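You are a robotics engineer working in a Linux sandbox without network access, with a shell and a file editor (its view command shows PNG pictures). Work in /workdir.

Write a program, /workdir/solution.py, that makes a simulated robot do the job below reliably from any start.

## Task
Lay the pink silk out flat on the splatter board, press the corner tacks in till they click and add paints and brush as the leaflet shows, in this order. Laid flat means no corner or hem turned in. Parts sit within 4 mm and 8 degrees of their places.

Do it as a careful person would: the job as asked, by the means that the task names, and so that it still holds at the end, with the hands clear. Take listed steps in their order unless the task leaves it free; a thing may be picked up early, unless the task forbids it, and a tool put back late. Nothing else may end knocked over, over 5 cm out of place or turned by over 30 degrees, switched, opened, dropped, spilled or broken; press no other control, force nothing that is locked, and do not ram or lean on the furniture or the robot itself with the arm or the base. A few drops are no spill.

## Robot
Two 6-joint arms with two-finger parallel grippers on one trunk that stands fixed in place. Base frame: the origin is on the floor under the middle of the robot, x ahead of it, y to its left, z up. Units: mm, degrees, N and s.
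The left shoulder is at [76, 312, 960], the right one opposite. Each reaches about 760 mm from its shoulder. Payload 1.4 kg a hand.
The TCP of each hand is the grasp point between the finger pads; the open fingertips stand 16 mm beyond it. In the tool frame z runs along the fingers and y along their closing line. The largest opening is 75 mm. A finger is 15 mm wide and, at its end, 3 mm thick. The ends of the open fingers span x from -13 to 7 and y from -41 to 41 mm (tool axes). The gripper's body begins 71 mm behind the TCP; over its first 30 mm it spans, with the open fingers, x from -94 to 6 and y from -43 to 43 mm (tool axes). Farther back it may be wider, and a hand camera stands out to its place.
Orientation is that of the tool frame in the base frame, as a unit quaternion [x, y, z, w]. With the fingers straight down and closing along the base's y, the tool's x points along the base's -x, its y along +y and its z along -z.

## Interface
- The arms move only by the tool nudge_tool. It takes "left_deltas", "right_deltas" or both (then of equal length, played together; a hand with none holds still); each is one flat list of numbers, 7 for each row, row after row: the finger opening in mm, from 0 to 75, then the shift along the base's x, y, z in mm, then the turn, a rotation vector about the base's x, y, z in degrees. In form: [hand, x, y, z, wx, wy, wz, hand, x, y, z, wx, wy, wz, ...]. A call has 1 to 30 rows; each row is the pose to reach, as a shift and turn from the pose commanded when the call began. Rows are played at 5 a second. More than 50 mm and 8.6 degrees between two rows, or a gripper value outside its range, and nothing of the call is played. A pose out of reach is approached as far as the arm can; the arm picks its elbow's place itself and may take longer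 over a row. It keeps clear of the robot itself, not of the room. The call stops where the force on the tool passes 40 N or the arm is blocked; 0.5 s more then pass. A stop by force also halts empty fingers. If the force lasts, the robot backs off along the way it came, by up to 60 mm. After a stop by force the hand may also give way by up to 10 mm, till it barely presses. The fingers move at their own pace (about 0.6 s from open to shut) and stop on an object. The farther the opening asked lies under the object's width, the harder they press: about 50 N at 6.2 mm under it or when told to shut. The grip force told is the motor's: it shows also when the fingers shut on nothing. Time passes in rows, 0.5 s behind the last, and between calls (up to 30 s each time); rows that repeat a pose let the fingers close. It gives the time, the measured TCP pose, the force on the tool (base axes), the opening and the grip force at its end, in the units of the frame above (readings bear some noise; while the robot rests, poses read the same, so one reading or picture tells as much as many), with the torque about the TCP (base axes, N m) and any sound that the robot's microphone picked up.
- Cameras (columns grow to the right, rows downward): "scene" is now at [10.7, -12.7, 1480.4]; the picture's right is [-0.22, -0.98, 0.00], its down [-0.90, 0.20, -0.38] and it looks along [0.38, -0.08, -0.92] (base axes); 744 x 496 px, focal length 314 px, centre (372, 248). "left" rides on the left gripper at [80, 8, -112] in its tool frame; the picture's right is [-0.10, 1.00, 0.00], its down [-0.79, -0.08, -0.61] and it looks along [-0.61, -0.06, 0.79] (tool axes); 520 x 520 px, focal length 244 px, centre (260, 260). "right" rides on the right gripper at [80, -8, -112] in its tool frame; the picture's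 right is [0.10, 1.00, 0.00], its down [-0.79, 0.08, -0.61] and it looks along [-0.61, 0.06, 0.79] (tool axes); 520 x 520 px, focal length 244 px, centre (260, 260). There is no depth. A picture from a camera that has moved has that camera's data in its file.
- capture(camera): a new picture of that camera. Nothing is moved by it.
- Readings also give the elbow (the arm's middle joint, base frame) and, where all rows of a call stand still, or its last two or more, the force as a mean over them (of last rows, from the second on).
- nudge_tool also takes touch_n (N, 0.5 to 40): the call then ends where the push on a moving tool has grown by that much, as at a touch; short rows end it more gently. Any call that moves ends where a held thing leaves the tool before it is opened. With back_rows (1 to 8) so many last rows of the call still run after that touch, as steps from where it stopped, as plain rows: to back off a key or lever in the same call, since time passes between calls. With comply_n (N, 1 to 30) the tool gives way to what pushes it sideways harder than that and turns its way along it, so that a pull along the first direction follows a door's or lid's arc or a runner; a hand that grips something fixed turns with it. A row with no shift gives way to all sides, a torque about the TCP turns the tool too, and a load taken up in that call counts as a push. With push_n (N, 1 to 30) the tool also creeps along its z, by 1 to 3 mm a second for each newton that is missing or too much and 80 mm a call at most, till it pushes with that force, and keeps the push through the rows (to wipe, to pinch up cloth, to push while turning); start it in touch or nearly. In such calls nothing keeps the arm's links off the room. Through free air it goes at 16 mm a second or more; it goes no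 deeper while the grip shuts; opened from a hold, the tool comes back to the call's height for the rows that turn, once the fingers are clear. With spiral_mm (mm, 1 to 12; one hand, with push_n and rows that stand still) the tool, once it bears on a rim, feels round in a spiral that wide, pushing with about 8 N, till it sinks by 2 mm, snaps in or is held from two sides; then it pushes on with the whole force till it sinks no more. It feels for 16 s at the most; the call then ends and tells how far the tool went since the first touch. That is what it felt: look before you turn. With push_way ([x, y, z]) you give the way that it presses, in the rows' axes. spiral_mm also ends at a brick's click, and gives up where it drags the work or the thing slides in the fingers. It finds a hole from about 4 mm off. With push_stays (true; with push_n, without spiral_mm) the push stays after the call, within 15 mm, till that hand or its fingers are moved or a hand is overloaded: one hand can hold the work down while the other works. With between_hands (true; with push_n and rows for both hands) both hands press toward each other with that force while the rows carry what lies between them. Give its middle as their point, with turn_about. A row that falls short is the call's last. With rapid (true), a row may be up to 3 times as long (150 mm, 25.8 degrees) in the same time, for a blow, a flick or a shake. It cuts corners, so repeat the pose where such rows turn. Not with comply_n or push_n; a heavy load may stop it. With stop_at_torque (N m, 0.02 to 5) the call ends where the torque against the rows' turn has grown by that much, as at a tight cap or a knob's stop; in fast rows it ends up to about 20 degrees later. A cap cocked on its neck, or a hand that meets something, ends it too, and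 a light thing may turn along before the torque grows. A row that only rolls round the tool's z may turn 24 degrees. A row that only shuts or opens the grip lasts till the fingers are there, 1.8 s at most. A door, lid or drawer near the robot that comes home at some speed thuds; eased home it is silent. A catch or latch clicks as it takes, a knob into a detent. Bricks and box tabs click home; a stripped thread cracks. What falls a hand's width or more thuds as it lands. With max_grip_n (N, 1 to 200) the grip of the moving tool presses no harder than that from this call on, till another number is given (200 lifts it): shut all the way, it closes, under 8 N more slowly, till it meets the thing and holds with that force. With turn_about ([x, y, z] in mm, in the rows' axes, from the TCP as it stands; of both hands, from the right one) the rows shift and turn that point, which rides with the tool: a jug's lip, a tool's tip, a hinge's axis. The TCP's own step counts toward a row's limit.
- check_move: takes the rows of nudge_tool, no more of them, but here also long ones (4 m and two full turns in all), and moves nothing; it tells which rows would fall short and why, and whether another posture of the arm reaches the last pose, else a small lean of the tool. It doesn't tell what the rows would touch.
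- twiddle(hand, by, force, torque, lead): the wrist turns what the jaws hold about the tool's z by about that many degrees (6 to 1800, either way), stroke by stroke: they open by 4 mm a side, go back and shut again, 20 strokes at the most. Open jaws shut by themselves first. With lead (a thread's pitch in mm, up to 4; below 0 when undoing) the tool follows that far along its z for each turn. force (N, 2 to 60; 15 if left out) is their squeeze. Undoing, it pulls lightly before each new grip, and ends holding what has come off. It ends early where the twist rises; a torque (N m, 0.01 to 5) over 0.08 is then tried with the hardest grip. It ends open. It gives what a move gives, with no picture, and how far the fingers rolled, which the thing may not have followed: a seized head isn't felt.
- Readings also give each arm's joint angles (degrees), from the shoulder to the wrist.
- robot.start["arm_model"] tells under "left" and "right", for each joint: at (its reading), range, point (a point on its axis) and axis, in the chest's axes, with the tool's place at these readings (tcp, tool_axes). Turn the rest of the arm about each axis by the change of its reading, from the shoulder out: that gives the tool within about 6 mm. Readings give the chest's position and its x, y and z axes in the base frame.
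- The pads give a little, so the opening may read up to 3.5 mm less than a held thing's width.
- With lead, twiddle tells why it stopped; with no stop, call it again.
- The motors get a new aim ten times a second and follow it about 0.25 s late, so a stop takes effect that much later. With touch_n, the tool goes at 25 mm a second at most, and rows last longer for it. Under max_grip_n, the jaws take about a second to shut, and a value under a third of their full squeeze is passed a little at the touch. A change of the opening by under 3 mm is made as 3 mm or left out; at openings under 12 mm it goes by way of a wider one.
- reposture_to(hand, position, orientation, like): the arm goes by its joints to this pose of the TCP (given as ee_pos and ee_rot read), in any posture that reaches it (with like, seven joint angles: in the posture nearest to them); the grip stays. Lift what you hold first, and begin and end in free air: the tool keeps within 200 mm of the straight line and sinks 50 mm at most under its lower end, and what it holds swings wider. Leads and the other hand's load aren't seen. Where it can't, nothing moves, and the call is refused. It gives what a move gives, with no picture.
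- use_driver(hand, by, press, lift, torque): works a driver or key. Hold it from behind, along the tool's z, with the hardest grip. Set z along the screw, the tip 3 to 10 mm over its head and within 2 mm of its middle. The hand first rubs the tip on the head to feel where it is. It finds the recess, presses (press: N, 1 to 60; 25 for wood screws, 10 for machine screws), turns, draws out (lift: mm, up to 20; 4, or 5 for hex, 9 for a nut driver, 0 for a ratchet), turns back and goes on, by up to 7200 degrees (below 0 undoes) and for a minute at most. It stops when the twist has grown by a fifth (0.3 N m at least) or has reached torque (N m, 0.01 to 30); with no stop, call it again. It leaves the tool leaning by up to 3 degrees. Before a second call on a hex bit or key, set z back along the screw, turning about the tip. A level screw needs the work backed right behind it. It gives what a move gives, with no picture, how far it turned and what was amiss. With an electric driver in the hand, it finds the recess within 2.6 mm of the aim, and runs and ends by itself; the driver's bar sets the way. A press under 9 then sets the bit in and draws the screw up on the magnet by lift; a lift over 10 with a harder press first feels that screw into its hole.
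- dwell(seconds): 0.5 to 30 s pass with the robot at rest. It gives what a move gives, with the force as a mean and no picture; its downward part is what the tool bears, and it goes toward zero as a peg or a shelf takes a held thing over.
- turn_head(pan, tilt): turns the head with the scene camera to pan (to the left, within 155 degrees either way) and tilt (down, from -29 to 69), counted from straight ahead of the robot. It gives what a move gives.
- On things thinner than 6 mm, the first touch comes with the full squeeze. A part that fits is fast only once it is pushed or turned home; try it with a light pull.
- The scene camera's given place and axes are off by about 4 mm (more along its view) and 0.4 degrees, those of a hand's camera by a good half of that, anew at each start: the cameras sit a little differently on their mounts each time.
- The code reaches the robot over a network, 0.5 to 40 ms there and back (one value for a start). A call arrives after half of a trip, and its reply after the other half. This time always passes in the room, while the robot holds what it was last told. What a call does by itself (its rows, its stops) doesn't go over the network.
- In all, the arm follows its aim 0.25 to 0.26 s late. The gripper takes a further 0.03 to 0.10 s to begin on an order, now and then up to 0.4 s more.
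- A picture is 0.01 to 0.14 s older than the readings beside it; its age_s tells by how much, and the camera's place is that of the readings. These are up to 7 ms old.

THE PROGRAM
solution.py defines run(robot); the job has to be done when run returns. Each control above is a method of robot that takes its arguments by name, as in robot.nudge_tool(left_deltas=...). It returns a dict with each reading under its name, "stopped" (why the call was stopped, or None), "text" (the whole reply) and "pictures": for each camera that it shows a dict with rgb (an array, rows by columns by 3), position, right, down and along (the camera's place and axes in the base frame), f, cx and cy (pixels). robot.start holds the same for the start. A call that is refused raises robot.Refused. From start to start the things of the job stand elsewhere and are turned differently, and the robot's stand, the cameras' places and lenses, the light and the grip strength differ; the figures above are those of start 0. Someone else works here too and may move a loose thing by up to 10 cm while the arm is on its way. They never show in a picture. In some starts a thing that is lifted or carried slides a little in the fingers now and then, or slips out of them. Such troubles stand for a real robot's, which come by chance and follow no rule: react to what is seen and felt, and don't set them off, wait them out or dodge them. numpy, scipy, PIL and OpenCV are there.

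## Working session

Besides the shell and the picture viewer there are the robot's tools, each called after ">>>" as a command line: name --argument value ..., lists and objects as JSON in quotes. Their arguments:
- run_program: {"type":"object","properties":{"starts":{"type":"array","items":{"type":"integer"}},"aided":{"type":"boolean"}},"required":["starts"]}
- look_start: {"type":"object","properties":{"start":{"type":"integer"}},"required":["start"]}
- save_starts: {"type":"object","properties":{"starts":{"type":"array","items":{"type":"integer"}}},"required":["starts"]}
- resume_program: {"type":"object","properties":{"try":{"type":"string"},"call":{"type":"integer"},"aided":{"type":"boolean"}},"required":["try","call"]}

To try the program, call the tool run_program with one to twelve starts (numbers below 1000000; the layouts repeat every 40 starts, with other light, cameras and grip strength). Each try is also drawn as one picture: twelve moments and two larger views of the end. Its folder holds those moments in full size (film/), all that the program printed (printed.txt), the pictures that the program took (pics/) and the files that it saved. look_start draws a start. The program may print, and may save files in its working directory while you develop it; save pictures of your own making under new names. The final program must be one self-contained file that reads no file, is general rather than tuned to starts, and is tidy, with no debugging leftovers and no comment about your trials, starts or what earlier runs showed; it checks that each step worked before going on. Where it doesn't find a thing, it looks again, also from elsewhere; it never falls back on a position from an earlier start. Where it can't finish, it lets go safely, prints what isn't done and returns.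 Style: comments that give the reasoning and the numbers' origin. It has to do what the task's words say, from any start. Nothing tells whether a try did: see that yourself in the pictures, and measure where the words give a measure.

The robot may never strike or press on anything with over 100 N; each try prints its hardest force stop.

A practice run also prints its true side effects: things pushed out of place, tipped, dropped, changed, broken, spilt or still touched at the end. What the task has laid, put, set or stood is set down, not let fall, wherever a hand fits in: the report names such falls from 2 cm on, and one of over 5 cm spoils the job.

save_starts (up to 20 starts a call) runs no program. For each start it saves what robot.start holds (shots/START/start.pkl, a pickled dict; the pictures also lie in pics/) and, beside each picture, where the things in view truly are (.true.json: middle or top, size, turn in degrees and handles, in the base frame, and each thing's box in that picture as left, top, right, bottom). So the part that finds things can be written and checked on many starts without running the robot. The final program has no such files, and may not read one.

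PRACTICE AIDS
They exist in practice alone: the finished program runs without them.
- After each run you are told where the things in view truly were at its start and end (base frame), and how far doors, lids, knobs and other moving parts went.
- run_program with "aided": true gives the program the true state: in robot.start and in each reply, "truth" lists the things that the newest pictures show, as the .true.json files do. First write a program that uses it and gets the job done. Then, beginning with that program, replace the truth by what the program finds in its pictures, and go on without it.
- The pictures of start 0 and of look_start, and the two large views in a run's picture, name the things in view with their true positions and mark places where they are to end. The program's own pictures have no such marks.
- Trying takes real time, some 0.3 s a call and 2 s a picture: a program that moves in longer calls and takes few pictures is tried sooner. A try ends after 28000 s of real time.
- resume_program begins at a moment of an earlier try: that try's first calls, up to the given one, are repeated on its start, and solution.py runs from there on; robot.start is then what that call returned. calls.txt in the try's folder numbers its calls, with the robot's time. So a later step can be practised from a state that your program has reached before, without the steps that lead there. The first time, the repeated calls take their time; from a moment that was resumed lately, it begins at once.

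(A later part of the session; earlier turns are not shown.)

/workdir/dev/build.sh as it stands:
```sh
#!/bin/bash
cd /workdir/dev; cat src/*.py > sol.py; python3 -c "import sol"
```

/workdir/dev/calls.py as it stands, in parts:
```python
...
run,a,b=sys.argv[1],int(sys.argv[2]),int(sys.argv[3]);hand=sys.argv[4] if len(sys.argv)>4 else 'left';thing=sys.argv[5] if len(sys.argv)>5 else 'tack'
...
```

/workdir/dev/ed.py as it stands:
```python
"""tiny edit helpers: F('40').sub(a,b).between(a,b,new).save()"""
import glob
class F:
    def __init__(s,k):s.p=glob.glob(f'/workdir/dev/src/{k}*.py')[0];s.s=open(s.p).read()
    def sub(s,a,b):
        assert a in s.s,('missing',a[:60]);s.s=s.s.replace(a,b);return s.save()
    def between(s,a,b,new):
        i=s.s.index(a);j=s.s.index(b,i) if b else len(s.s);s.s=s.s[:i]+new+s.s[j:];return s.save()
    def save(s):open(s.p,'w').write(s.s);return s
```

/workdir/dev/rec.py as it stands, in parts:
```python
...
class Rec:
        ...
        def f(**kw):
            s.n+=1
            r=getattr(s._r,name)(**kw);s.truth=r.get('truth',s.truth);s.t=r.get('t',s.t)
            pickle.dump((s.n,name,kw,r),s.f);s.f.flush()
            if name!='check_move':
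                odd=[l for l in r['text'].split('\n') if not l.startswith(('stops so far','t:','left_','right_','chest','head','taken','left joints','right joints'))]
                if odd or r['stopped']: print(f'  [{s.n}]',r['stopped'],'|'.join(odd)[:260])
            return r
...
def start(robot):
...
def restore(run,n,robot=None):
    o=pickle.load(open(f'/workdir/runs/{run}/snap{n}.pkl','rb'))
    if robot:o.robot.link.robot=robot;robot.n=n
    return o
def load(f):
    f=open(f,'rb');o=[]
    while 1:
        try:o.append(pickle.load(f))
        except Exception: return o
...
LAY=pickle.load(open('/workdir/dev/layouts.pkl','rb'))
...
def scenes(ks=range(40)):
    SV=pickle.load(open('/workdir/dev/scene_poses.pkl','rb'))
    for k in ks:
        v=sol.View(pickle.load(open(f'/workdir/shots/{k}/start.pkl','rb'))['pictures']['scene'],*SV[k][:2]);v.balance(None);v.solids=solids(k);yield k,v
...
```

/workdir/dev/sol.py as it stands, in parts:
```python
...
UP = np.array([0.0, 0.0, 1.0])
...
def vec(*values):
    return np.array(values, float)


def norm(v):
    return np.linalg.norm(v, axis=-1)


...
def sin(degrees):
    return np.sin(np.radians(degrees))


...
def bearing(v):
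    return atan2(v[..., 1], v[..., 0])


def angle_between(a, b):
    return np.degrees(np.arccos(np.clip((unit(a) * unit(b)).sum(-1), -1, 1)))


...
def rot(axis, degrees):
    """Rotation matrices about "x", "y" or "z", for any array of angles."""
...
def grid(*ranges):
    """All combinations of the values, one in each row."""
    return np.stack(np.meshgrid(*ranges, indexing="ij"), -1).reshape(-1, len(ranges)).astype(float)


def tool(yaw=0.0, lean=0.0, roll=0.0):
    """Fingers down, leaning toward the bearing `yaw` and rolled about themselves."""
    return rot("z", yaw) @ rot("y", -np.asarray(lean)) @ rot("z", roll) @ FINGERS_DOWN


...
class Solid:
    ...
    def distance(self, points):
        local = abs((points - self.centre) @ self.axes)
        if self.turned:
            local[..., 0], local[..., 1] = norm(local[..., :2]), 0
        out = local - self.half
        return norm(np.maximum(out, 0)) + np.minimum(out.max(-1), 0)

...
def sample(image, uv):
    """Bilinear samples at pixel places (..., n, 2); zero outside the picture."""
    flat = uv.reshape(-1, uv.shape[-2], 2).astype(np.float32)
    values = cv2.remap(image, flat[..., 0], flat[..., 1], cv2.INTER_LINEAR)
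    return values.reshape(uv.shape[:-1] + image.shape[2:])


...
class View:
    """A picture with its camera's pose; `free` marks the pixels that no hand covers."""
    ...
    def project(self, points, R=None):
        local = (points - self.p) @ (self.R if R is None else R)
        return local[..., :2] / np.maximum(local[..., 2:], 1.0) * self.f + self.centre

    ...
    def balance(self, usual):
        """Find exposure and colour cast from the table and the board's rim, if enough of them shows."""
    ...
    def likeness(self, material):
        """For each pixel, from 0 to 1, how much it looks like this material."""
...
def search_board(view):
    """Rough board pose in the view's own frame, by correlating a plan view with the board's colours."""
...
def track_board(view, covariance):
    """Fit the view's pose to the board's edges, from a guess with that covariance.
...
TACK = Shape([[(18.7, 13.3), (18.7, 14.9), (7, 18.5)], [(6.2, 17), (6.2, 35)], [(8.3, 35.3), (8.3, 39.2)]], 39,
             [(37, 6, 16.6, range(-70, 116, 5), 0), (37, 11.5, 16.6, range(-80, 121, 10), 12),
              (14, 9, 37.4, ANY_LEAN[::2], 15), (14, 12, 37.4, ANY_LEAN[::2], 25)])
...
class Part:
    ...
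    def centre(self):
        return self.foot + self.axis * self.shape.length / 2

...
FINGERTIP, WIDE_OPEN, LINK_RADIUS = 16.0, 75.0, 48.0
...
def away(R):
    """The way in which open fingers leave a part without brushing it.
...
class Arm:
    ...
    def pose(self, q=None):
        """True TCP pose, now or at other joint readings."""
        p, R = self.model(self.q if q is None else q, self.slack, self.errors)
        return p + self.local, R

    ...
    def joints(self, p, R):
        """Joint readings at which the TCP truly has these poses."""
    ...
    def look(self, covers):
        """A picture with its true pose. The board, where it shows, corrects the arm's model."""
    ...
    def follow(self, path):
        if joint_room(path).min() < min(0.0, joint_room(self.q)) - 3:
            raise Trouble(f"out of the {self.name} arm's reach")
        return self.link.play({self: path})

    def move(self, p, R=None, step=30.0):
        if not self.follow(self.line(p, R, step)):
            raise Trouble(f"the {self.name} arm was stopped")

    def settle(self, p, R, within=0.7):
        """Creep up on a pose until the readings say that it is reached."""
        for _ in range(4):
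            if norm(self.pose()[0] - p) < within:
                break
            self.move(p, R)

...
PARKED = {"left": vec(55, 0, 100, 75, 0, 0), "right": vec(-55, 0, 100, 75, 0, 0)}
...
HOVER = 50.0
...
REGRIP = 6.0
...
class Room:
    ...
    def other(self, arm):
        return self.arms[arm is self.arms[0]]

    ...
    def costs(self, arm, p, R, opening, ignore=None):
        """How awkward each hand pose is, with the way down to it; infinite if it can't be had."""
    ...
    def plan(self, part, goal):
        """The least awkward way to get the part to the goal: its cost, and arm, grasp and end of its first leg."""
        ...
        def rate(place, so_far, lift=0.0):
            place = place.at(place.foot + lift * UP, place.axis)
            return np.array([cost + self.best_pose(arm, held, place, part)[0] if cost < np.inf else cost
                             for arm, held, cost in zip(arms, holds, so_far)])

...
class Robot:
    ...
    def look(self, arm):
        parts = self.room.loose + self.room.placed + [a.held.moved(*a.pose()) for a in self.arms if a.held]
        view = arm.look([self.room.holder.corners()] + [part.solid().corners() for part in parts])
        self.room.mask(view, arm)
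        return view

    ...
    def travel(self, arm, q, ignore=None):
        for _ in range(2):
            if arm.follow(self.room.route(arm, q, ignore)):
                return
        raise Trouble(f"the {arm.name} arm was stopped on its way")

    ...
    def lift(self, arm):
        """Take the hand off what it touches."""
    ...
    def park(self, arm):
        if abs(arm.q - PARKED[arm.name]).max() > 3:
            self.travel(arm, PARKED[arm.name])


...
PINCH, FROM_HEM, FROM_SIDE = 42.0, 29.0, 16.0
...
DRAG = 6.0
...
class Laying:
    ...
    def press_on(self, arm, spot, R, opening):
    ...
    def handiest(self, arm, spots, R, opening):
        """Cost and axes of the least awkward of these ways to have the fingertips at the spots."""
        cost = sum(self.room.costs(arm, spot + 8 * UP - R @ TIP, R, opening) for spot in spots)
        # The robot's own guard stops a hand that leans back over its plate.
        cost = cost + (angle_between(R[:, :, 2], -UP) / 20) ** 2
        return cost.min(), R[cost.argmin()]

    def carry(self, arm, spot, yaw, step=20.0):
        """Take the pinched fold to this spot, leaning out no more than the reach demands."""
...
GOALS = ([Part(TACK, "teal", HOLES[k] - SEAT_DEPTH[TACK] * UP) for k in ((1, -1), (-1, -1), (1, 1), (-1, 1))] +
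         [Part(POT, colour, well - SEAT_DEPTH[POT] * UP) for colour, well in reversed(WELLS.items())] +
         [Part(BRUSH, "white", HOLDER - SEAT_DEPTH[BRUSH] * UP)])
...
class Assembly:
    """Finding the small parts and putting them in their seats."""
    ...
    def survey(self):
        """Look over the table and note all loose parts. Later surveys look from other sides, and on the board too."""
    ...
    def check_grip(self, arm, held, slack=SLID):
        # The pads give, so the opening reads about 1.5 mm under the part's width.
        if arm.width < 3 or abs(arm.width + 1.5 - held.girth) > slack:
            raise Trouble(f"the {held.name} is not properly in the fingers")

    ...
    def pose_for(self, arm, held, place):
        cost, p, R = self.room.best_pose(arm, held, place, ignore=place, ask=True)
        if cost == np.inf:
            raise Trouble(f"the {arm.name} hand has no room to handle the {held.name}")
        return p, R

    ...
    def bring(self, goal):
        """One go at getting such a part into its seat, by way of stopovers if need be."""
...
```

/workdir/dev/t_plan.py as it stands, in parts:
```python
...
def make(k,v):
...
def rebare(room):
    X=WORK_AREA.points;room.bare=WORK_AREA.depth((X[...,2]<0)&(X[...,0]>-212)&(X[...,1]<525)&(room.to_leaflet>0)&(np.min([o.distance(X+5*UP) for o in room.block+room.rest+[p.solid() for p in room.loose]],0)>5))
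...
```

View /workdir/v/a.png

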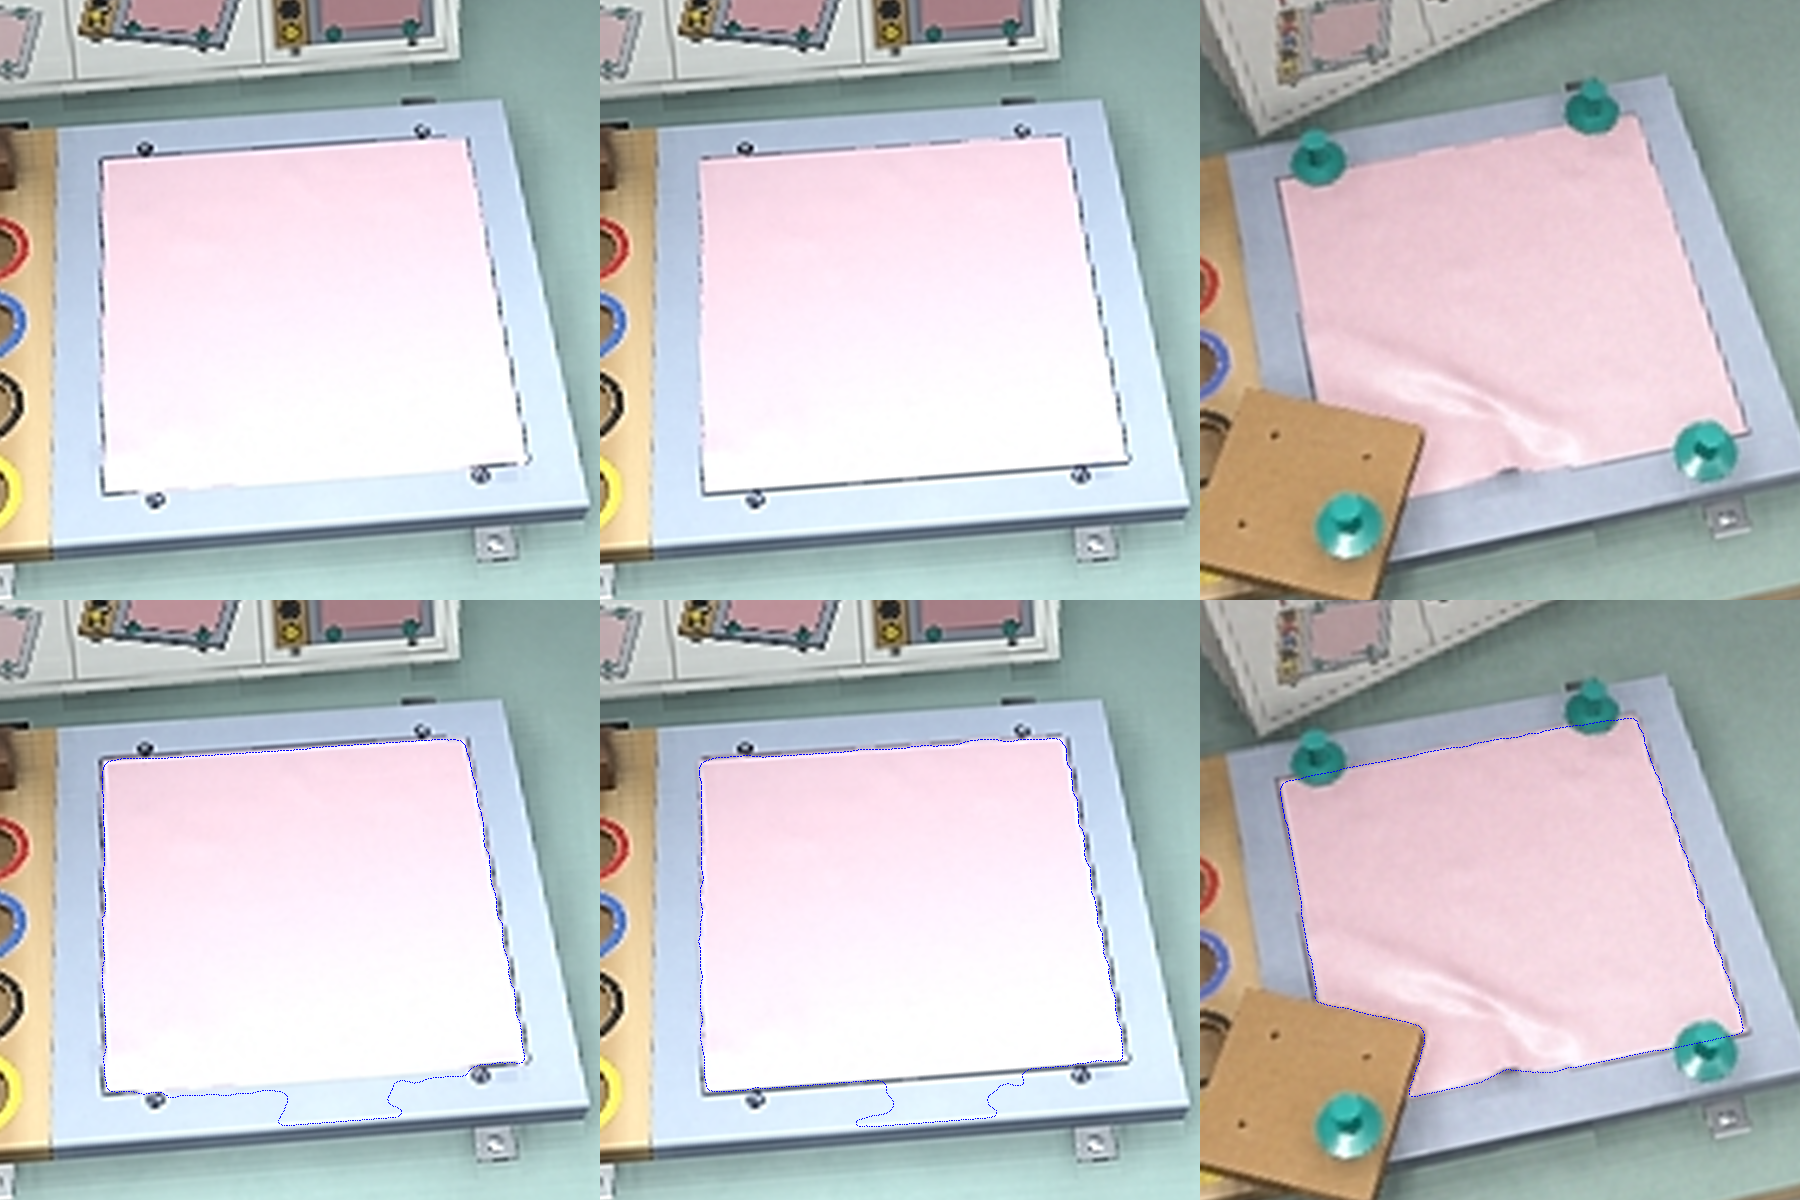

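```bash
cd /workdir/dev && python3 - <<'E'
import rec,glob
from sol import *
for k in range(40):
    B,T=rec.LAY[k];b=[t for t in T if 'block' in t['name']][0]
    for t in T:
        if t['name']=='silk tack' and t['centre'][2]>760:
            print(k,t['centre'],t['tilt'],((vec(*t['centre'])-b['centre'])@rot('z',b['yaw'])).round(),b['centre'],[d[-12:] for d in sorted(glob.glob('../runs/0[23]*')) if int(d.split('start')[1].split('_')[0])%40==k])
E
cat calls.py | head -30; cd ..; python3 dev/calls.py 034_start61 344 356 left block; grep -n 'gripped' runs/034_start66/out.txt | cut -c1-150
```

```text
0 [399.0, 263.0, 764.0] 6 [-58.   9.  15.] [390.0, 205.0, 749.0] ['s/025_start0', '033_start240']
1 [288.0, 192.0, 764.0] 5 [ 58. -46.  15.] [331.0, 252.0, 749.0] ['033_start241']
2 [232.0, 375.0, 764.0] 6 [-20. -58.  15.] [290.0, 355.0, 749.0] ['033_start242']
10 [340.0, 337.0, 764.0] 0 [-28.  28.  15.] [313.0, 308.0, 749.0] ['/031_start50']
21 [339.0, 228.0, 764.0] 0 [ 32. -15.  15.] [355.0, 260.0, 749.0] ['/034_start61']
25 [364.0, 337.0, 764.0] 0 [ 28. -28.  15.] [389.0, 368.0, 749.0] ['020_start145', '/022_start25', '/022_start65', '/023_start65']
26 [207.0, 269.0, 764.0] 0 [ 29. -28.  15.] [234.0, 298.0, 749.0] ['022_start106', '022_start146', '/023_start26', '/024_start26', '/025_start26', '/034_start66']
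27 [360.0, 153.0, 766.0] 5 [102.  70.  17.] [290.0, 255.0, 749.0] ['/024_start27']
34 [317.0, 203.0, 766.0] 5 [102.  27.  17.] [290.0, 305.0, 749.0] []
"""calls.py run a b [hand] [thing]: compact list of calls"""
import sys,rec,numpy as np
run,a,b=sys.argv[1],int(sys.argv[2]),int(sys.argv[3]);hand=sys.argv[4] if len(sys.argv)>4 else 'left';thing=sys.argv[5] if len(sys.argv)>5 else 'tack'
B=rec.LAY[int(run.split('start')[-1])%40][0]
import pickle
f=open(f'/workdir/runs/{run}/replies.pkl','rb')
while 1:
    try:n,name,kw,r=pickle.load(f)
    except Exception:break
    if a<=n<=b and hand+'_ee_pos' in r:
        p=np.array(r[hand+'_ee_pos'])-B
        T=[t for t in r.get('truth',[]) if t['name'].endswith(thing)]
        t=min(T,key=lambda t:np.linalg.norm(t['centre']-B-p)) if T else None
        d=kw.get(hand+'_deltas')
        print(n,name[:5],f"{r['t']:.1f}",len(d)//7 if d else '',np.array(d[-7:]) if d else '',p,np.array(r[hand+'_ft_force']),r[hand+'_gripper_width'],t and (t['centre']-B,t['tilt']),'STOP' if r['stopped'] else '')
344 nudge 521.5 3 [ 35.6  -4.6   1.8 -27.9   0.2  -0.4  -0.6] [-109.1  316.2   26.4] [0.3 0.3 1.5] 35.7 (array([-95., 350., -11.]), 0) 
345 nudge 522.3 1 [35.6 -3.7  0.7  3.  -0.8  0.6  1.3] [-113.6  317.5   26.3] [ 2.3 -0.9 -0.7] 35.7 (array([-95., 350., -11.]), 0) 
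346 nudge 523.0 1 [35.6  4.2  1.   0.4  0.2 -1.2 -0.8] [-111.7  318.    25.6] [ 0.6 -0.6  0.4] 35.7 (array([-95., 350., -11.]), 0) 
347 nudge 523.9 1 [0. 0. 0. 0. 0. 0. 0.] [-110.7  317.8   25.8] [ 0.9 -0.4  0.1] 15.6 (array([-94., 349., -11.]), 0) 
348 nudge 525.1 3 [ 0.   4.8  0.  20.4  0.2 -0.6  0.8] [-111.3  318.8   41.6] [ 0.5 -0.1 -1.9] 15.6 (array([-118.,  354.,    3.]), 9) 
349 nudge 526.2 3 [ 0.  -1.5 -4.5 36.  -0.7  0.1 -0.8] [-112.9  315.8   78. ] [-0.2  1.1 -2.3] 15.6 (array([-126.,  356.,   43.]), 17) 
351 nudge 529.0 11 [   0.   -21.6 -226.9    2.1    1.4    1.1  -50.5] [-131.2   88.8   85.7] [-2.1  1.4 -0.7] 15.6 (array([-111.,  131.,   52.]), 24) 
352 nudge 533.6   [-131.8   88.7   86.1] [-1.6  1.6 -1. ] 15.6 (array([-112.,  133.,   54.]), 28) 
356 nudge 535.2 4 [  0.    0.9   7.1 -34.9   1.    0.    1. ] [-130.4   92.4   57.4] [-1.9  1.7  0.6] 15.6 (array([-107.,  127.,   21.]), 9) 
57:[359 549s] gripped 15.4 [ 0.2  0.3 -0.4] <tack [153.2 313.6   0.3] tilt 1@-169 q0.94 err [ 1.2 -1.4  0.3] t1>
68:[405 606s] gripped 15.4 [ 1.4 -0.5  1.3] <tack [ 14.2 308.4  -0.2] tilt 1@152 q0.89 err [-0.8 -0.6 -0.2] t0>
99:[495 750s] gripped 15.4 [-1.2  0.2 -1.4] <tack [115.2 449.   -3.1] tilt 33@-11 q0.87 err [0.2 0.  0.9] t36>
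109:[550 803s] gripped 15.4 [ 0.2  0.4 -0.6] <tack [-143.2  309.2    4.9] tilt 1@180 q0.74 err [-0.2 -0.8 -0.1] t1>
120:[595 854s] gripped 35.0 [-0.5 -0.7 -0.5] <red pot [-161.3  479.5   -0.6] tilt 2@-34 q0.73 err [ 0.7  0.5 -0.6] t0>
129:[643 910s] gripped 35.0 [-0.6  0.3 -0.9] <blue pot [-30.  519.7  -1.6] tilt 0@41 q0.82 err [ 1.   1.7 -1.6] t0>
138:[685 958s] gripped 35.0 [-0.5 -0.5 -0.4] <black pot [ 81.  276.9  -0.5] tilt 1@-65 q0.85 err [ 1.  -0.1 -0.5] t0>
147:[731 1008s] gripped 34.6 [-0.3  0.1 -1.2] <yellow pot [ 46.8 374.4  -0.9] tilt 0@85 q0.78 err [ 0.8  0.4 -0.9] t0>
156:[773 1058s] gripped 10.8 [ 0.2 -0.  -0.3] <brush [  5.2 450.9  -5. ] tilt 89@-15 q0.93 err [ 0.2 -0.1  1. ] t90>
```

```bash
cd /workdir/dev && cat stub_resume.py; ls ../runs/034_start61/*.pkl; awk '$2>280 && $2<286' ../runs/034_start61/calls.txt
cat > t_glare.py <<'E'
import sys,json,glob,cv2,numpy as np
import sol,rec
from sol import *
def pic(f):
    p=json.load(open(f[:-4]+'.json'));p['rgb']=cv2.imread(f)[...,::-1].copy();return p
o=[]
for d in sorted(glob.glob('/workdir/runs/0[23]*')):
    sc=sorted(glob.glob(d+'/pics/00[3-9]_scene.png'))
    k=d.split('start')[1]
    if not sc or k in [x[-1] for x in o]:continue
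    view=View(pic(sc[0]));p,R=view.p,view.R
    oo,ax=search_board(view);view.p,view.R=ax.T@(p-oo),ax.T@R
    if not track_board(view,np.diag([40,40,30,.3,.3,4.])**2):print(d,'no board');continue
    view.balance(None)
    pts=grid(np.arange(-145,146,5),np.arange(-145,146,5),[0]);L=sample(view.likeness('silk'),view.project(pts))
    o.append((round(float(np.percentile(L,97)),2),round(float(view.gain.max()),2),k))
print(sorted(o))
E
python3 t_glare.py
```

```text
import sys,traceback; sys.path.insert(0,'/workdir/dev')
import rec,sol
def run(robot):
    robot=rec.start(robot)
    try:
        a=rec.restore('026_start17',79,robot);a.robot.link.reply=robot.start;a.room.tried=[]
        for arm in a.robot.arms:arm.take_note(False)
        sol.GOALS[:]=sol.GOALS[:4];a.room.placed=sol.GOALS[:3]
        a.assemble()
    except Exception: sol.log(traceback.format_exc()[-700:])
../runs/034_start61/replies.pkl
../runs/034_start61/snap176.pkl
../runs/034_start61/views.pkl
175 282.9 s nudge_tool
176 282.9 s capture
177 283.1 s capture
[(0.0, 0.77, '146'), (0.0, 0.81, '115'), (0.0, 0.83, '8'), (0.0, 0.87, '125'), (0.0, 0.88, '54'), (0.0, 0.91, '0'), (0.0, 0.91, '85'), (0.0, 0.92, '251'), (0.0, 0.94, '73'), (0.0, 0.94, '99'), (0.0, 0.98, '30'), (0.0, 0.98, '45'), (0.0, 1.01, '5'), (0.0, 1.02, '33'), (0.01, 0.97, '63'), (0.01, 0.99, '252'), (0.02, 0.84, '75'), (0.02, 0.85, '128'), (0.02, 0.88, '22'), (0.02, 0.94, '241'), (0.02, 0.95, '176'), (0.02, 0.98, '247'), (0.02, 1.01, '243'), (0.03, 0.89, '108'), (0.03, 0.93, '55'), (0.03, 0.95, '61'), (0.04, 0.92, '106'), (0.04, 0.92, '62'), (0.05, 0.77, '69'), (0.05, 0.93, '25'), (0.07, 0.81, '58'), (0.07, 0.9, '253'), (0.07, 0.92, '242'), (0.07, 0.96, '26'), (0.08, 0.76, '66'), (0.08, 0.92, '84'), (0.08, 1.01, '50'), (0.08, 1.03, '249'), (0.09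, 0.95, '65'), (0.11, 0.85, '64'), (0.16, 1.02, '48'), (0.17, 1.06, '145'), (0.23, 1.05, '17'), (0.25, 1.2, '240'), (0.27, 1.51, '27'), (0.3, 1.15, '246'), (0.68, 1.11, '60')]
```

```bash
cd /workdir/dev && python3 - <<'E'
from ed import F
F('50').sub('''    def costs(self, arm, p, R, opening, ignore=None):''','''    def costs(self, arm, p, R, opening, ignore=None, alone=True):''').sub("opening, ignore, alone=True), (2, 3, -1))","opening, ignore, alone=alone), (2, 3, -1))").sub('''    def best_pose(self''','''    def handiest(self, arm, spots, R=None, opening=0, alone=True):
        """Cost and axes of the least awkward way, of these or of all, to have the fingertips at the spots."""
        if R is None:
            R = tool(*grid(np.arange(-90, 91, 30) + bearing(spots[0] - arm.base), np.arange(5, 60, 9)).T)
        cost = sum(self.costs(arm, spot + 8 * UP - R @ TIP, R, opening, alone=alone) for spot in spots)
        # The more the fingers lean, the more they skid as they press.
        cost = cost + (angle_between(R[:, :, 2], -UP) / 20) ** 2
        return cost.min(), R[cost.argmin()]

    def best_pose(self''').sub('''# The fingers open this much wider''','''# The spot of the fingers' ends (tool frame) that touches first.
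TIP = vec(4, 0, FINGERTIP)
# The fingers open this much wider''')
F('55').sub('''    def ease(self, arm):''','''    def press_on(self, arm, spot, R, opening, force):
        """Set the fingertips down on this spot and bear on it with so many newtons."""
        p, arm.opening = spot - R @ TIP, opening
        self.travel(arm, arm.joints(p + HOVER * UP, R))
        self.look(arm)  # tells the arm where exactly it is
        arm.move(p + 8 * UP, R, step=15)
        arm.settle(p + 5 * UP, R, 1.5)
        arm.touching, arm.push = True, -force * UP
        arm.move(p + UP, R, step=1.5)

    def ease(self, arm):''')
F('60').sub('''# The spot of the fingers' ends (tool frame) that touches first.
TIP = vec(4, 0, FINGERTIP)
''','').sub("GLARE = 1.15","GLARE = 1.08").between("    def press_on(","    def carry(","").sub("cost, R = self.handiest(arm, [spot], tool(*turns.T), PINCH)","cost, R = self.room.handiest(arm, [spot], tool(*turns.T), PINCH)").sub("self.press_on(arm, spot, R, PINCH)","self.robot.press_on(arm, spot, R, PINCH, DRAG)").sub("self.press_on(arm, spot, R, 0)","self.robot.press_on(arm, spot, R, 0, DRAG)").sub('''        self.nudged, choices = None, []
        for arm in self.robot.arms:
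            turns = grid(np.arange(-90, 91, 30) + bearing(spot - arm.base), np.arange(5, 51, 9))
            choices.append((*self.handiest(arm, [spot, end], tool(*turns.T), 0), arm))
''','''        self.nudged = None
        choices = [(*self.room.handiest(arm, [spot, end]), arm) for arm in self.robot.arms]
''')
F('70').sub('''        # Straight up until a pin is out of its hole, or the brush out of its notches.
        arm.move(p + 16 * UP, R, step=6)
        arm.move(p + HOVER * away(R), R, step=15)
        self.check_grip(arm, arm.held)
''','''        helper = self.hold_block(room.other(arm), part)
        # Straight up until a pin is out of its hole, or the brush out of its notches.
        for h in (4, 8, 12, 16, 20, 25, 30) if helper else (16,):
            arm.move(p + h * UP, R, step=6)
        arm.move(p + HOVER * away(R), R, step=15)
        if helper:
            robot.lift(helper)
            robot.park(helper)
        self.check_grip(arm, arm.held)

    def hold_block(self, arm, part):
        """The light block may come up with a tack that sticks in it. Gives the arm if that now holds it down."""
        for block in self.room.block:
            spots = block.centre + grid(*[np.linspace(-0.75, 0.75, 7)] * 2, [1]) * block.half @ block.axes.T
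            # Held between the tack and its own middle, the block does not tip.
            for spot in sorted(spots, key=lambda spot: norm(spot - (block.centre + part.foot) / 2)):
                if block.distance(part.foot) < -5:
                    cost, R = self.room.handiest(arm, [spot], alone=False)
                    if cost < 5 * REGRIP:
                        log("hold block", spot, cost)
                        self.robot.press_on(arm, spot, R, 0, 20)
                        return arm
        return None
''')
E
./build.sh
cat > stub_resume.py <<'E'
import sys,traceback; sys.path.insert(0,'/workdir/dev')
import rec,sol
def run(robot):
    robot=rec.start(robot)
    try:
        a=rec.restore('034_start61',176,robot);a.robot.link.reply=robot.start
        a.survey()
        t=max([p for p in a.room.loose if p.shape is sol.TACK],key=lambda p:p.centre[2]);t.quality=99
        a.bring(sol.GOALS[3])
    except Exception: sol.log(traceback.format_exc()[-700:])
E
cp stub_resume.py ../solution.py
cat > t_y.py <<'E'
from t_plan import *
for k,v in rec.scenes([21,10,25,26]):
    room=make(k,v);rebare(room)
    part=max([p for p in room.loose if p.shape is TACK],key=lambda p:p.centre[2]);block=room.block[0]
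    for g in GOALS[:4]:
        c,arm,held,to=room.plan(part,g);_,p,R=room.best_pose(arm,held,part,part)
        for a in room.arms:a.q=PARKED[a.name]
        arm.q=arm.joints(p,R);arm.link.reply[arm.name+'_gripper_width']=15;o=room.other(arm);room.loose.remove(part)
        spots = block.centre + grid(*[np.linspace(-0.75, 0.75, 7)] * 2, [1]) * block.half @ block.axes.T
        r=[(room.handiest(o,[s],alone=False),s) for s in sorted(spots, key=lambda spot: norm(spot - (block.centre + part.foot) / 2))]
        print(k,arm.name,round(c),[(round(c),round(angle_between(R[:,2],-UP)),(s-part.foot)[:2].round().tolist()) for (c,R),s in r if c<99][:3]);room.loose.append(part)
E
python3 t_y.py
```

```text
21 right 5 [(84, 59, [2.0, 32.0]), (76, 59, [30.0, 32.0]), (16, 59, [2.0, 46.0])]
21 left 5 []
21 right 5 [(17, 59, [2.0, 32.0]), (25, 59, [16.0, 32.0]), (16, 59, [-11.0, 32.0])]
21 left 4 []
10 right 6 [(63, 59, [-42.0, 12.0])]
10 left 4 [(21, 59, [-41.0, -29.0]), (85, 59, [-27.0, -43.0]), (14, 59, [-40.0, -43.0])]
10 left 6 [(16, 59, [-40.0, -43.0]), (14, 59, [-12.0, -56.0]), (20, 59, [-54.0, -30.0])]
10 left 4 [(21, 59, [-41.0, -29.0]), (85, 59, [-27.0, -43.0]), (14, 59, [-40.0, -43.0])]
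25 right 6 [(80, 59, [11.0, 30.0]), (18, 59, [-2.0, 28.0]), (19, 50, [25.0, 31.0])]
25 left 4 []
25 left 6 []
25 left 4 []
26 right 14 [(34, 32, [27.0, 29.0]), (85, 5, [13.0, 43.0]), (11, 32, [27.0, 43.0])]
26 left 6 []
26 left 9 []
26 left 5 []
```

```bash
cd /workdir/dev && cat > ../solution.py <<'E'
import sys,traceback; sys.path.insert(0,'/workdir/dev')
import rec,sol
from sol import *
def run(robot):
    robot=rec.start(robot)
    try:
        a=rec.restore('034_start61',176,robot);a.robot.link.reply=robot.start
        a.survey()
        t=max([p for p in a.room.loose if p.shape is sol.TACK],key=lambda p:p.centre[2]);t.quality=99
        def rep(s,arm):
            robot.capture(camera=arm.name)
            sol.log(s,arm.pose()[0],arm.force,[(t['name'][:6],t['centre'],t['tilt'],t['yaw']) for t in robot.truth if 'tack' in t['name'] and norm(vec(*t['centre'][:2])-(345,240))<60])
        def hb(other,part):
            arm=a.room.other(other);p,R=arm.pose();sol.log('snap',a);rep('start',arm)
            for h in (5,5,5,8,8,8,12,12,16,16):
                sw=35*sin(np.arange(0,721,15))
                arm.follow(arm.joints(part.foot+h*UP+rot('z',sw)@(p-part.foot),rot('z',sw)@R));rep(h,arm)
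            raise Exception('done')
        sol.Assembly.hold_block=lambda s,o,p:hb(o,p)
        a.bring(sol.GOALS[3])
    except Exception: sol.log(traceback.format_exc()[-700:])
E
```

```text
(no output)
```

>>> resume_program --try "034_start61" --call 176 --aided true

```text
start 61: the program ran to its end; ended at 457 s after 63 calls; force stops 0; side effects: none; picture: runs/035_start61/film.png
truly, at the start (base frame, mm): pink silk middle [413.0, -391.0, 757.0], its own corners [[439.0, -329.0, 740.0], [452.0, -458.0, 740.0], [343.0, -490.0, 740.0], [347.0, -278.0, 742.0]], 43% lying open; splatter board top [450.0, -90.0, 760.0], turned -90.0 degrees; red paint pot middle [583.0, 418.0, 760.0], turned -154.0 degrees; blue paint pot middle [531.0, 310.0, 760.0], turned 72.0 degrees; black paint pot middle [639.0, 230.0, 760.0], turned 75.0 degrees; yellow paint pot middle [540.0, 203.0, 760.0], turned -36.0 degrees; white splatter brush middle [426.0, 367.0, 754.0], turned -92.0 degrees; silk tack middle [487.0, 428.0, 759.0], turned 33.0 degrees; silk tack middle [259.0, 208.0, 759.0], turned -156.0 degrees; silk tack middle [287.0, 362.0, 759.0], turned -44.0 degrees; silk tack middle [339.0, 228.0, 764.0], turned 70.0 degrees; brush rest middle [420.0, 368.0, 747.0], turned -92.0 degrees; tack block middle [355.0, 260.0, 749.0], turned -91.0 degrees
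truly, at the end (base frame, mm): pink silk middle [451.0, -90.0, 760.0], its own corners [[574.0, 34.0, 760.0], [574.0, -214.0, 760.0], [326.0, -213.0, 760.0], [327.0, 34.0, 761.0]], 100% lying open; splatter board top [450.0, -90.0, 760.0], turned -90.0 degrees; red paint pot middle [583.0, 418.0, 760.0], turned -154.0 degrees; blue paint pot middle [531.0, 310.0, 760.0], turned 72.0 degrees; black paint pot middle [639.0, 230.0, 760.0], turned 75.0 degrees; yellow paint pot middle [540.0, 203.0, 760.0], turned -36.0 degrees; white splatter brush middle [426.0, 367.0, 754.0], turned -92.0 degrees; silk tack middle [487.0, 428.0, 759.0], turned 33.0 degrees; silk tack middle [250.0, 195.0, 756.0], turned -161.0 degrees; silk tack middle [287.0, 362.0, 759.0], turned -44.0 degrees; silk tack middle [319.0, 226.0, 770.0], turned 116.0 degrees; tack block middle [307.0, 259.0, 749.0], turned -45.0 degrees; brush rest middle [420.0, 368.0, 747.0], turned -92.0 degrees
```

```bash
cd /workdir; grep -v found runs/035*/out.txt | cut -c1-220
```

```text
[191 313s] examined 2 <tack [-111.2  317.2    4.6] tilt 1@102 q0.87 err [-0.2 -0.8  0.6] t0> [-0.3  0.1  0.4]
[191 313s] plan 3.73 left 10.0 [-131.   95.    9.] [0. 0. 1.]
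[194 318s] before pick <tack [-110.9  317.     4.4] tilt 0@100 q0.97 err [ 0.1 -1.   0.4] t0> [ 0.3 -0.2 -0.1]
[197 320s] before pick <tack [-110.7  317.     4.2] tilt 1@161 q1.00 err [ 0.3 -1.   0.2] t0> [ 0.7 -0.1 -0.2]
[200 323s] gripped 15.6 [-0.4 -0.2 -0.4] <tack [-110.7  317.     4.2] tilt 1@161 q99.00 err [ 1.3 -0.  -0.8] t0>
[200 323s] snap 
[201 323s] start [-112.6  317.2   27.2] [-0.4  0.7  0.3] [('silk t', [338.0, 227.0, 765.0], 0, 72.0), ('tack b', [353.0, 260.0, 749.0], 0, -88.0)]
[205 337s] 5 [-114.5  317.2   32.2] [ 1.  -0.4 -3.2] [('silk t', [327.0, 226.0, 769.0], 8, 94.0), ('tack b', [328.0, 261.0, 751.0], 2, -67.0)]
  [206] stopped in row 6 (left hand): the held thing left the tool; the commanded pose is now the measured one stopped in row 6 (left hand): the held thing left the tool; the commanded pose is now the measured one
[207 339s] 5 [-111.4  317.5   32.6] [ 1.6 -1.8 -0.6] [('silk t', [319.0, 226.0, 767.0], 6, 116.0), ('tack b', [307.0, 259.0, 749.0], 0, -45.0)]
[211 354s] 5 [-113.3  317.2   32.3] [ 0.8 -0.2  0.5] [('silk t', [319.0, 226.0, 770.0], 2, 116.0), ('tack b', [307.0, 259.0, 749.0], 0, -45.0)]
[215 369s] 8 [-112.7  315.1   35. ] [-0.  -0.9 -0.9] [('silk t', [319.0, 226.0, 770.0], 2, 116.0), ('tack b', [307.0, 259.0, 749.0], 0, -45.0)]
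[219 383s] 8 [-113.1  317.4   34.9] [ 1.1 -0.8 -0.9] [('silk t', [319.0, 226.0, 770.0], 2, 116.0), ('tack b', [307.0, 259.0, 749.0], 0, -45.0)]
[223 398s] 8 [-113.6  315.3   35.3] [-0.2 -0.6 -0.6] [('silk t', [319.0, 226.0, 770.0], 2, 116.0), ('tack b', [307.0, 259.0, 749.0], 0, -45.0)]
[227 412s] 12 [-111.8  318.5   39.5] [ 0.3 -0.  -0.8] [('silk t', [319.0, 226.0, 770.0], 2, 116.0), ('tack b', [307.0, 259.0, 749.0], 0, -45.0)]
[231 427s] 12 [-113.6  316.5   39.6] [ 0.5 -0.1 -0.9] [('silk t', [319.0, 226.0, 770.0], 2, 116.0), ('tack b', [307.0, 259.0, 749.0], 0, -45.0)]
[235 442s] 16 [-112.2  316.6   43.1] [ 0.5 -0.6  0.1] [('silk t', [319.0, 226.0, 770.0], 2, 116.0), ('tack b', [307.0, 259.0, 749.0], 0, -45.0)]
[239 457s] 16 [-114.   317.    43.3] [ 0.7  0.2 -0.2] [('silk t', [319.0, 226.0, 770.0], 2, 116.0), ('tack b', [307.0, 259.0, 749.0], 0, -45.0)]
[239 457s] Traceback (most recent call last):
  File "solution.py", line 20, in run
    a.bring(sol.GOALS[3])
    ~~~~~~~^^^^^^^^^^^^^^
  File "/workdir/dev/sol.py", line 2033, in bring
    self.pick(arm, part, held)
    ~~~~~~~~~^^^^^^^^^^^^^^^^^
  File "/workdir/dev/sol.py", line 1903, in pick
    helper = self.hold_block(room.other(arm), part)
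  File "solution.py", line 19, in <lambda>
    sol.Assembly.hold_block=lambda s,o,p:hb(o,p)
                                         ~~^^^^^
  File "solution.py", line 18, in hb
    raise Exception('done')
Exception: done
```

```bash
cd /workdir/dev && python3 - <<'E'
from ed import F
F('50').sub('''    def other(self, arm):''','''    def is_wedged(self, part):
        """Whether a tack sticks in the block's wood. In its holes, 28 mm off the middle each way, it stands loose."""
        return any(abs(abs((part.foot - block.centre) @ block.axes)[:2] - 28).max() > 6
                   for block in self.block if block.distance(part.foot) < -8)

    def nearer(self, part):
        return min(self.arms, key=lambda arm: norm(arm.base - part.centre))

    def other(self, arm):''').sub('''        take, put = rate(part, handy), rate(goal, handy)
''','''        take, put = rate(part, handy), rate(goal, handy)
        if self.is_wedged(part):
            # The nearer hand is better kept free to hold the block down.
            take += [3 * REGRIP * (arm is self.nearer(part)) for arm in arms]
''')
F('70').sub("        arm = min(robot.arms, key=lambda arm: norm(arm.base - part.centre))\n","        arm = self.room.nearer(part)\n").sub('''        helper = self.hold_block(room.other(arm), part)
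''','''        helper = room.is_wedged(part) and self.hold_block(room.other(arm), part)
''').between("    def hold_block(","    def pose_for(",'''    def hold_block(self, arm, part):
        """The light block would come up with a tack that sticks in it. Gives the arm if that now holds it down."""
        (block,) = self.room.block
        spots = block.centre + grid(*[np.linspace(-0.75, 0.75, 7)] * 2, [1]) * block.half @ block.axes.T
        # Held between the tack and its own middle, the block does not tip.
        for spot in sorted(spots, key=lambda spot: norm(spot - (block.centre + part.foot) / 2)):
            cost, R = self.room.handiest(arm, [spot], alone=False)
            if cost < 5 * REGRIP:
                log("hold block", spot, cost, angle_between(R[:, 2], -UP), (part.foot - block.centre) @ block.axes)
                self.robot.press_on(arm, spot, R, 0, 20)
                return arm
        return None

''')
E
./build.sh; cp stub_resume.py ../solution.py
```

```text
(no output)
```

>>> resume_program --try "034_start61" --call 176 --aided true

```text
start 61: the program ran to its end; ended at 363 s after 49 calls; force stops 0; side effects: none; picture: runs/036_start61/film.png
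truly, at the start (base frame, mm): pink silk middle [413.0, -391.0, 757.0], its own corners [[439.0, -329.0, 740.0], [452.0, -458.0, 740.0], [343.0, -490.0, 740.0], [347.0, -278.0, 742.0]], 43% lying open; splatter board top [450.0, -90.0, 760.0], turned -90.0 degrees; red paint pot middle [583.0, 418.0, 760.0], turned -154.0 degrees; blue paint pot middle [531.0, 310.0, 760.0], turned 72.0 degrees; black paint pot middle [639.0, 230.0, 760.0], turned 75.0 degrees; yellow paint pot middle [540.0, 203.0, 760.0], turned -36.0 degrees; white splatter brush middle [426.0, 367.0, 754.0], turned -92.0 degrees; silk tack middle [487.0, 428.0, 759.0], turned 33.0 degrees; silk tack middle [259.0, 208.0, 759.0], turned -156.0 degrees; silk tack middle [287.0, 362.0, 759.0], turned -44.0 degrees; silk tack middle [339.0, 228.0, 764.0], turned 70.0 degrees; brush rest middle [420.0, 368.0, 747.0], turned -92.0 degrees; tack block middle [355.0, 260.0, 749.0], turned -91.0 degrees
truly, at the end (base frame, mm): pink silk middle [451.0, -90.0, 760.0], its own corners [[574.0, 34.0, 760.0], [574.0, -214.0, 760.0], [326.0, -213.0, 760.0], [327.0, 34.0, 761.0]], 100% lying open; red paint pot middle [583.0, 418.0, 760.0], turned -154.0 degrees; blue paint pot middle [531.0, 310.0, 760.0], turned 72.0 degrees; black paint pot middle [639.0, 230.0, 760.0], turned 75.0 degrees; yellow paint pot middle [540.0, 203.0, 760.0], turned -36.0 degrees; white splatter brush middle [426.0, 367.0, 754.0], turned -92.0 degrees; silk tack middle [487.0, 428.0, 759.0], turned 33.0 degrees; silk tack middle [259.0, 208.0, 759.0], turned -156.0 degrees; silk tack middle [287.0, 362.0, 759.0], turned -44.0 degrees; silk tack middle [423.0, 195.0, 768.0], turned 114.0 degrees; tack block middle [412.0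, 229.0, 749.0], turned -47.0 degrees; brush rest middle [420.0, 368.0, 747.0], turned -92.0 degrees
```

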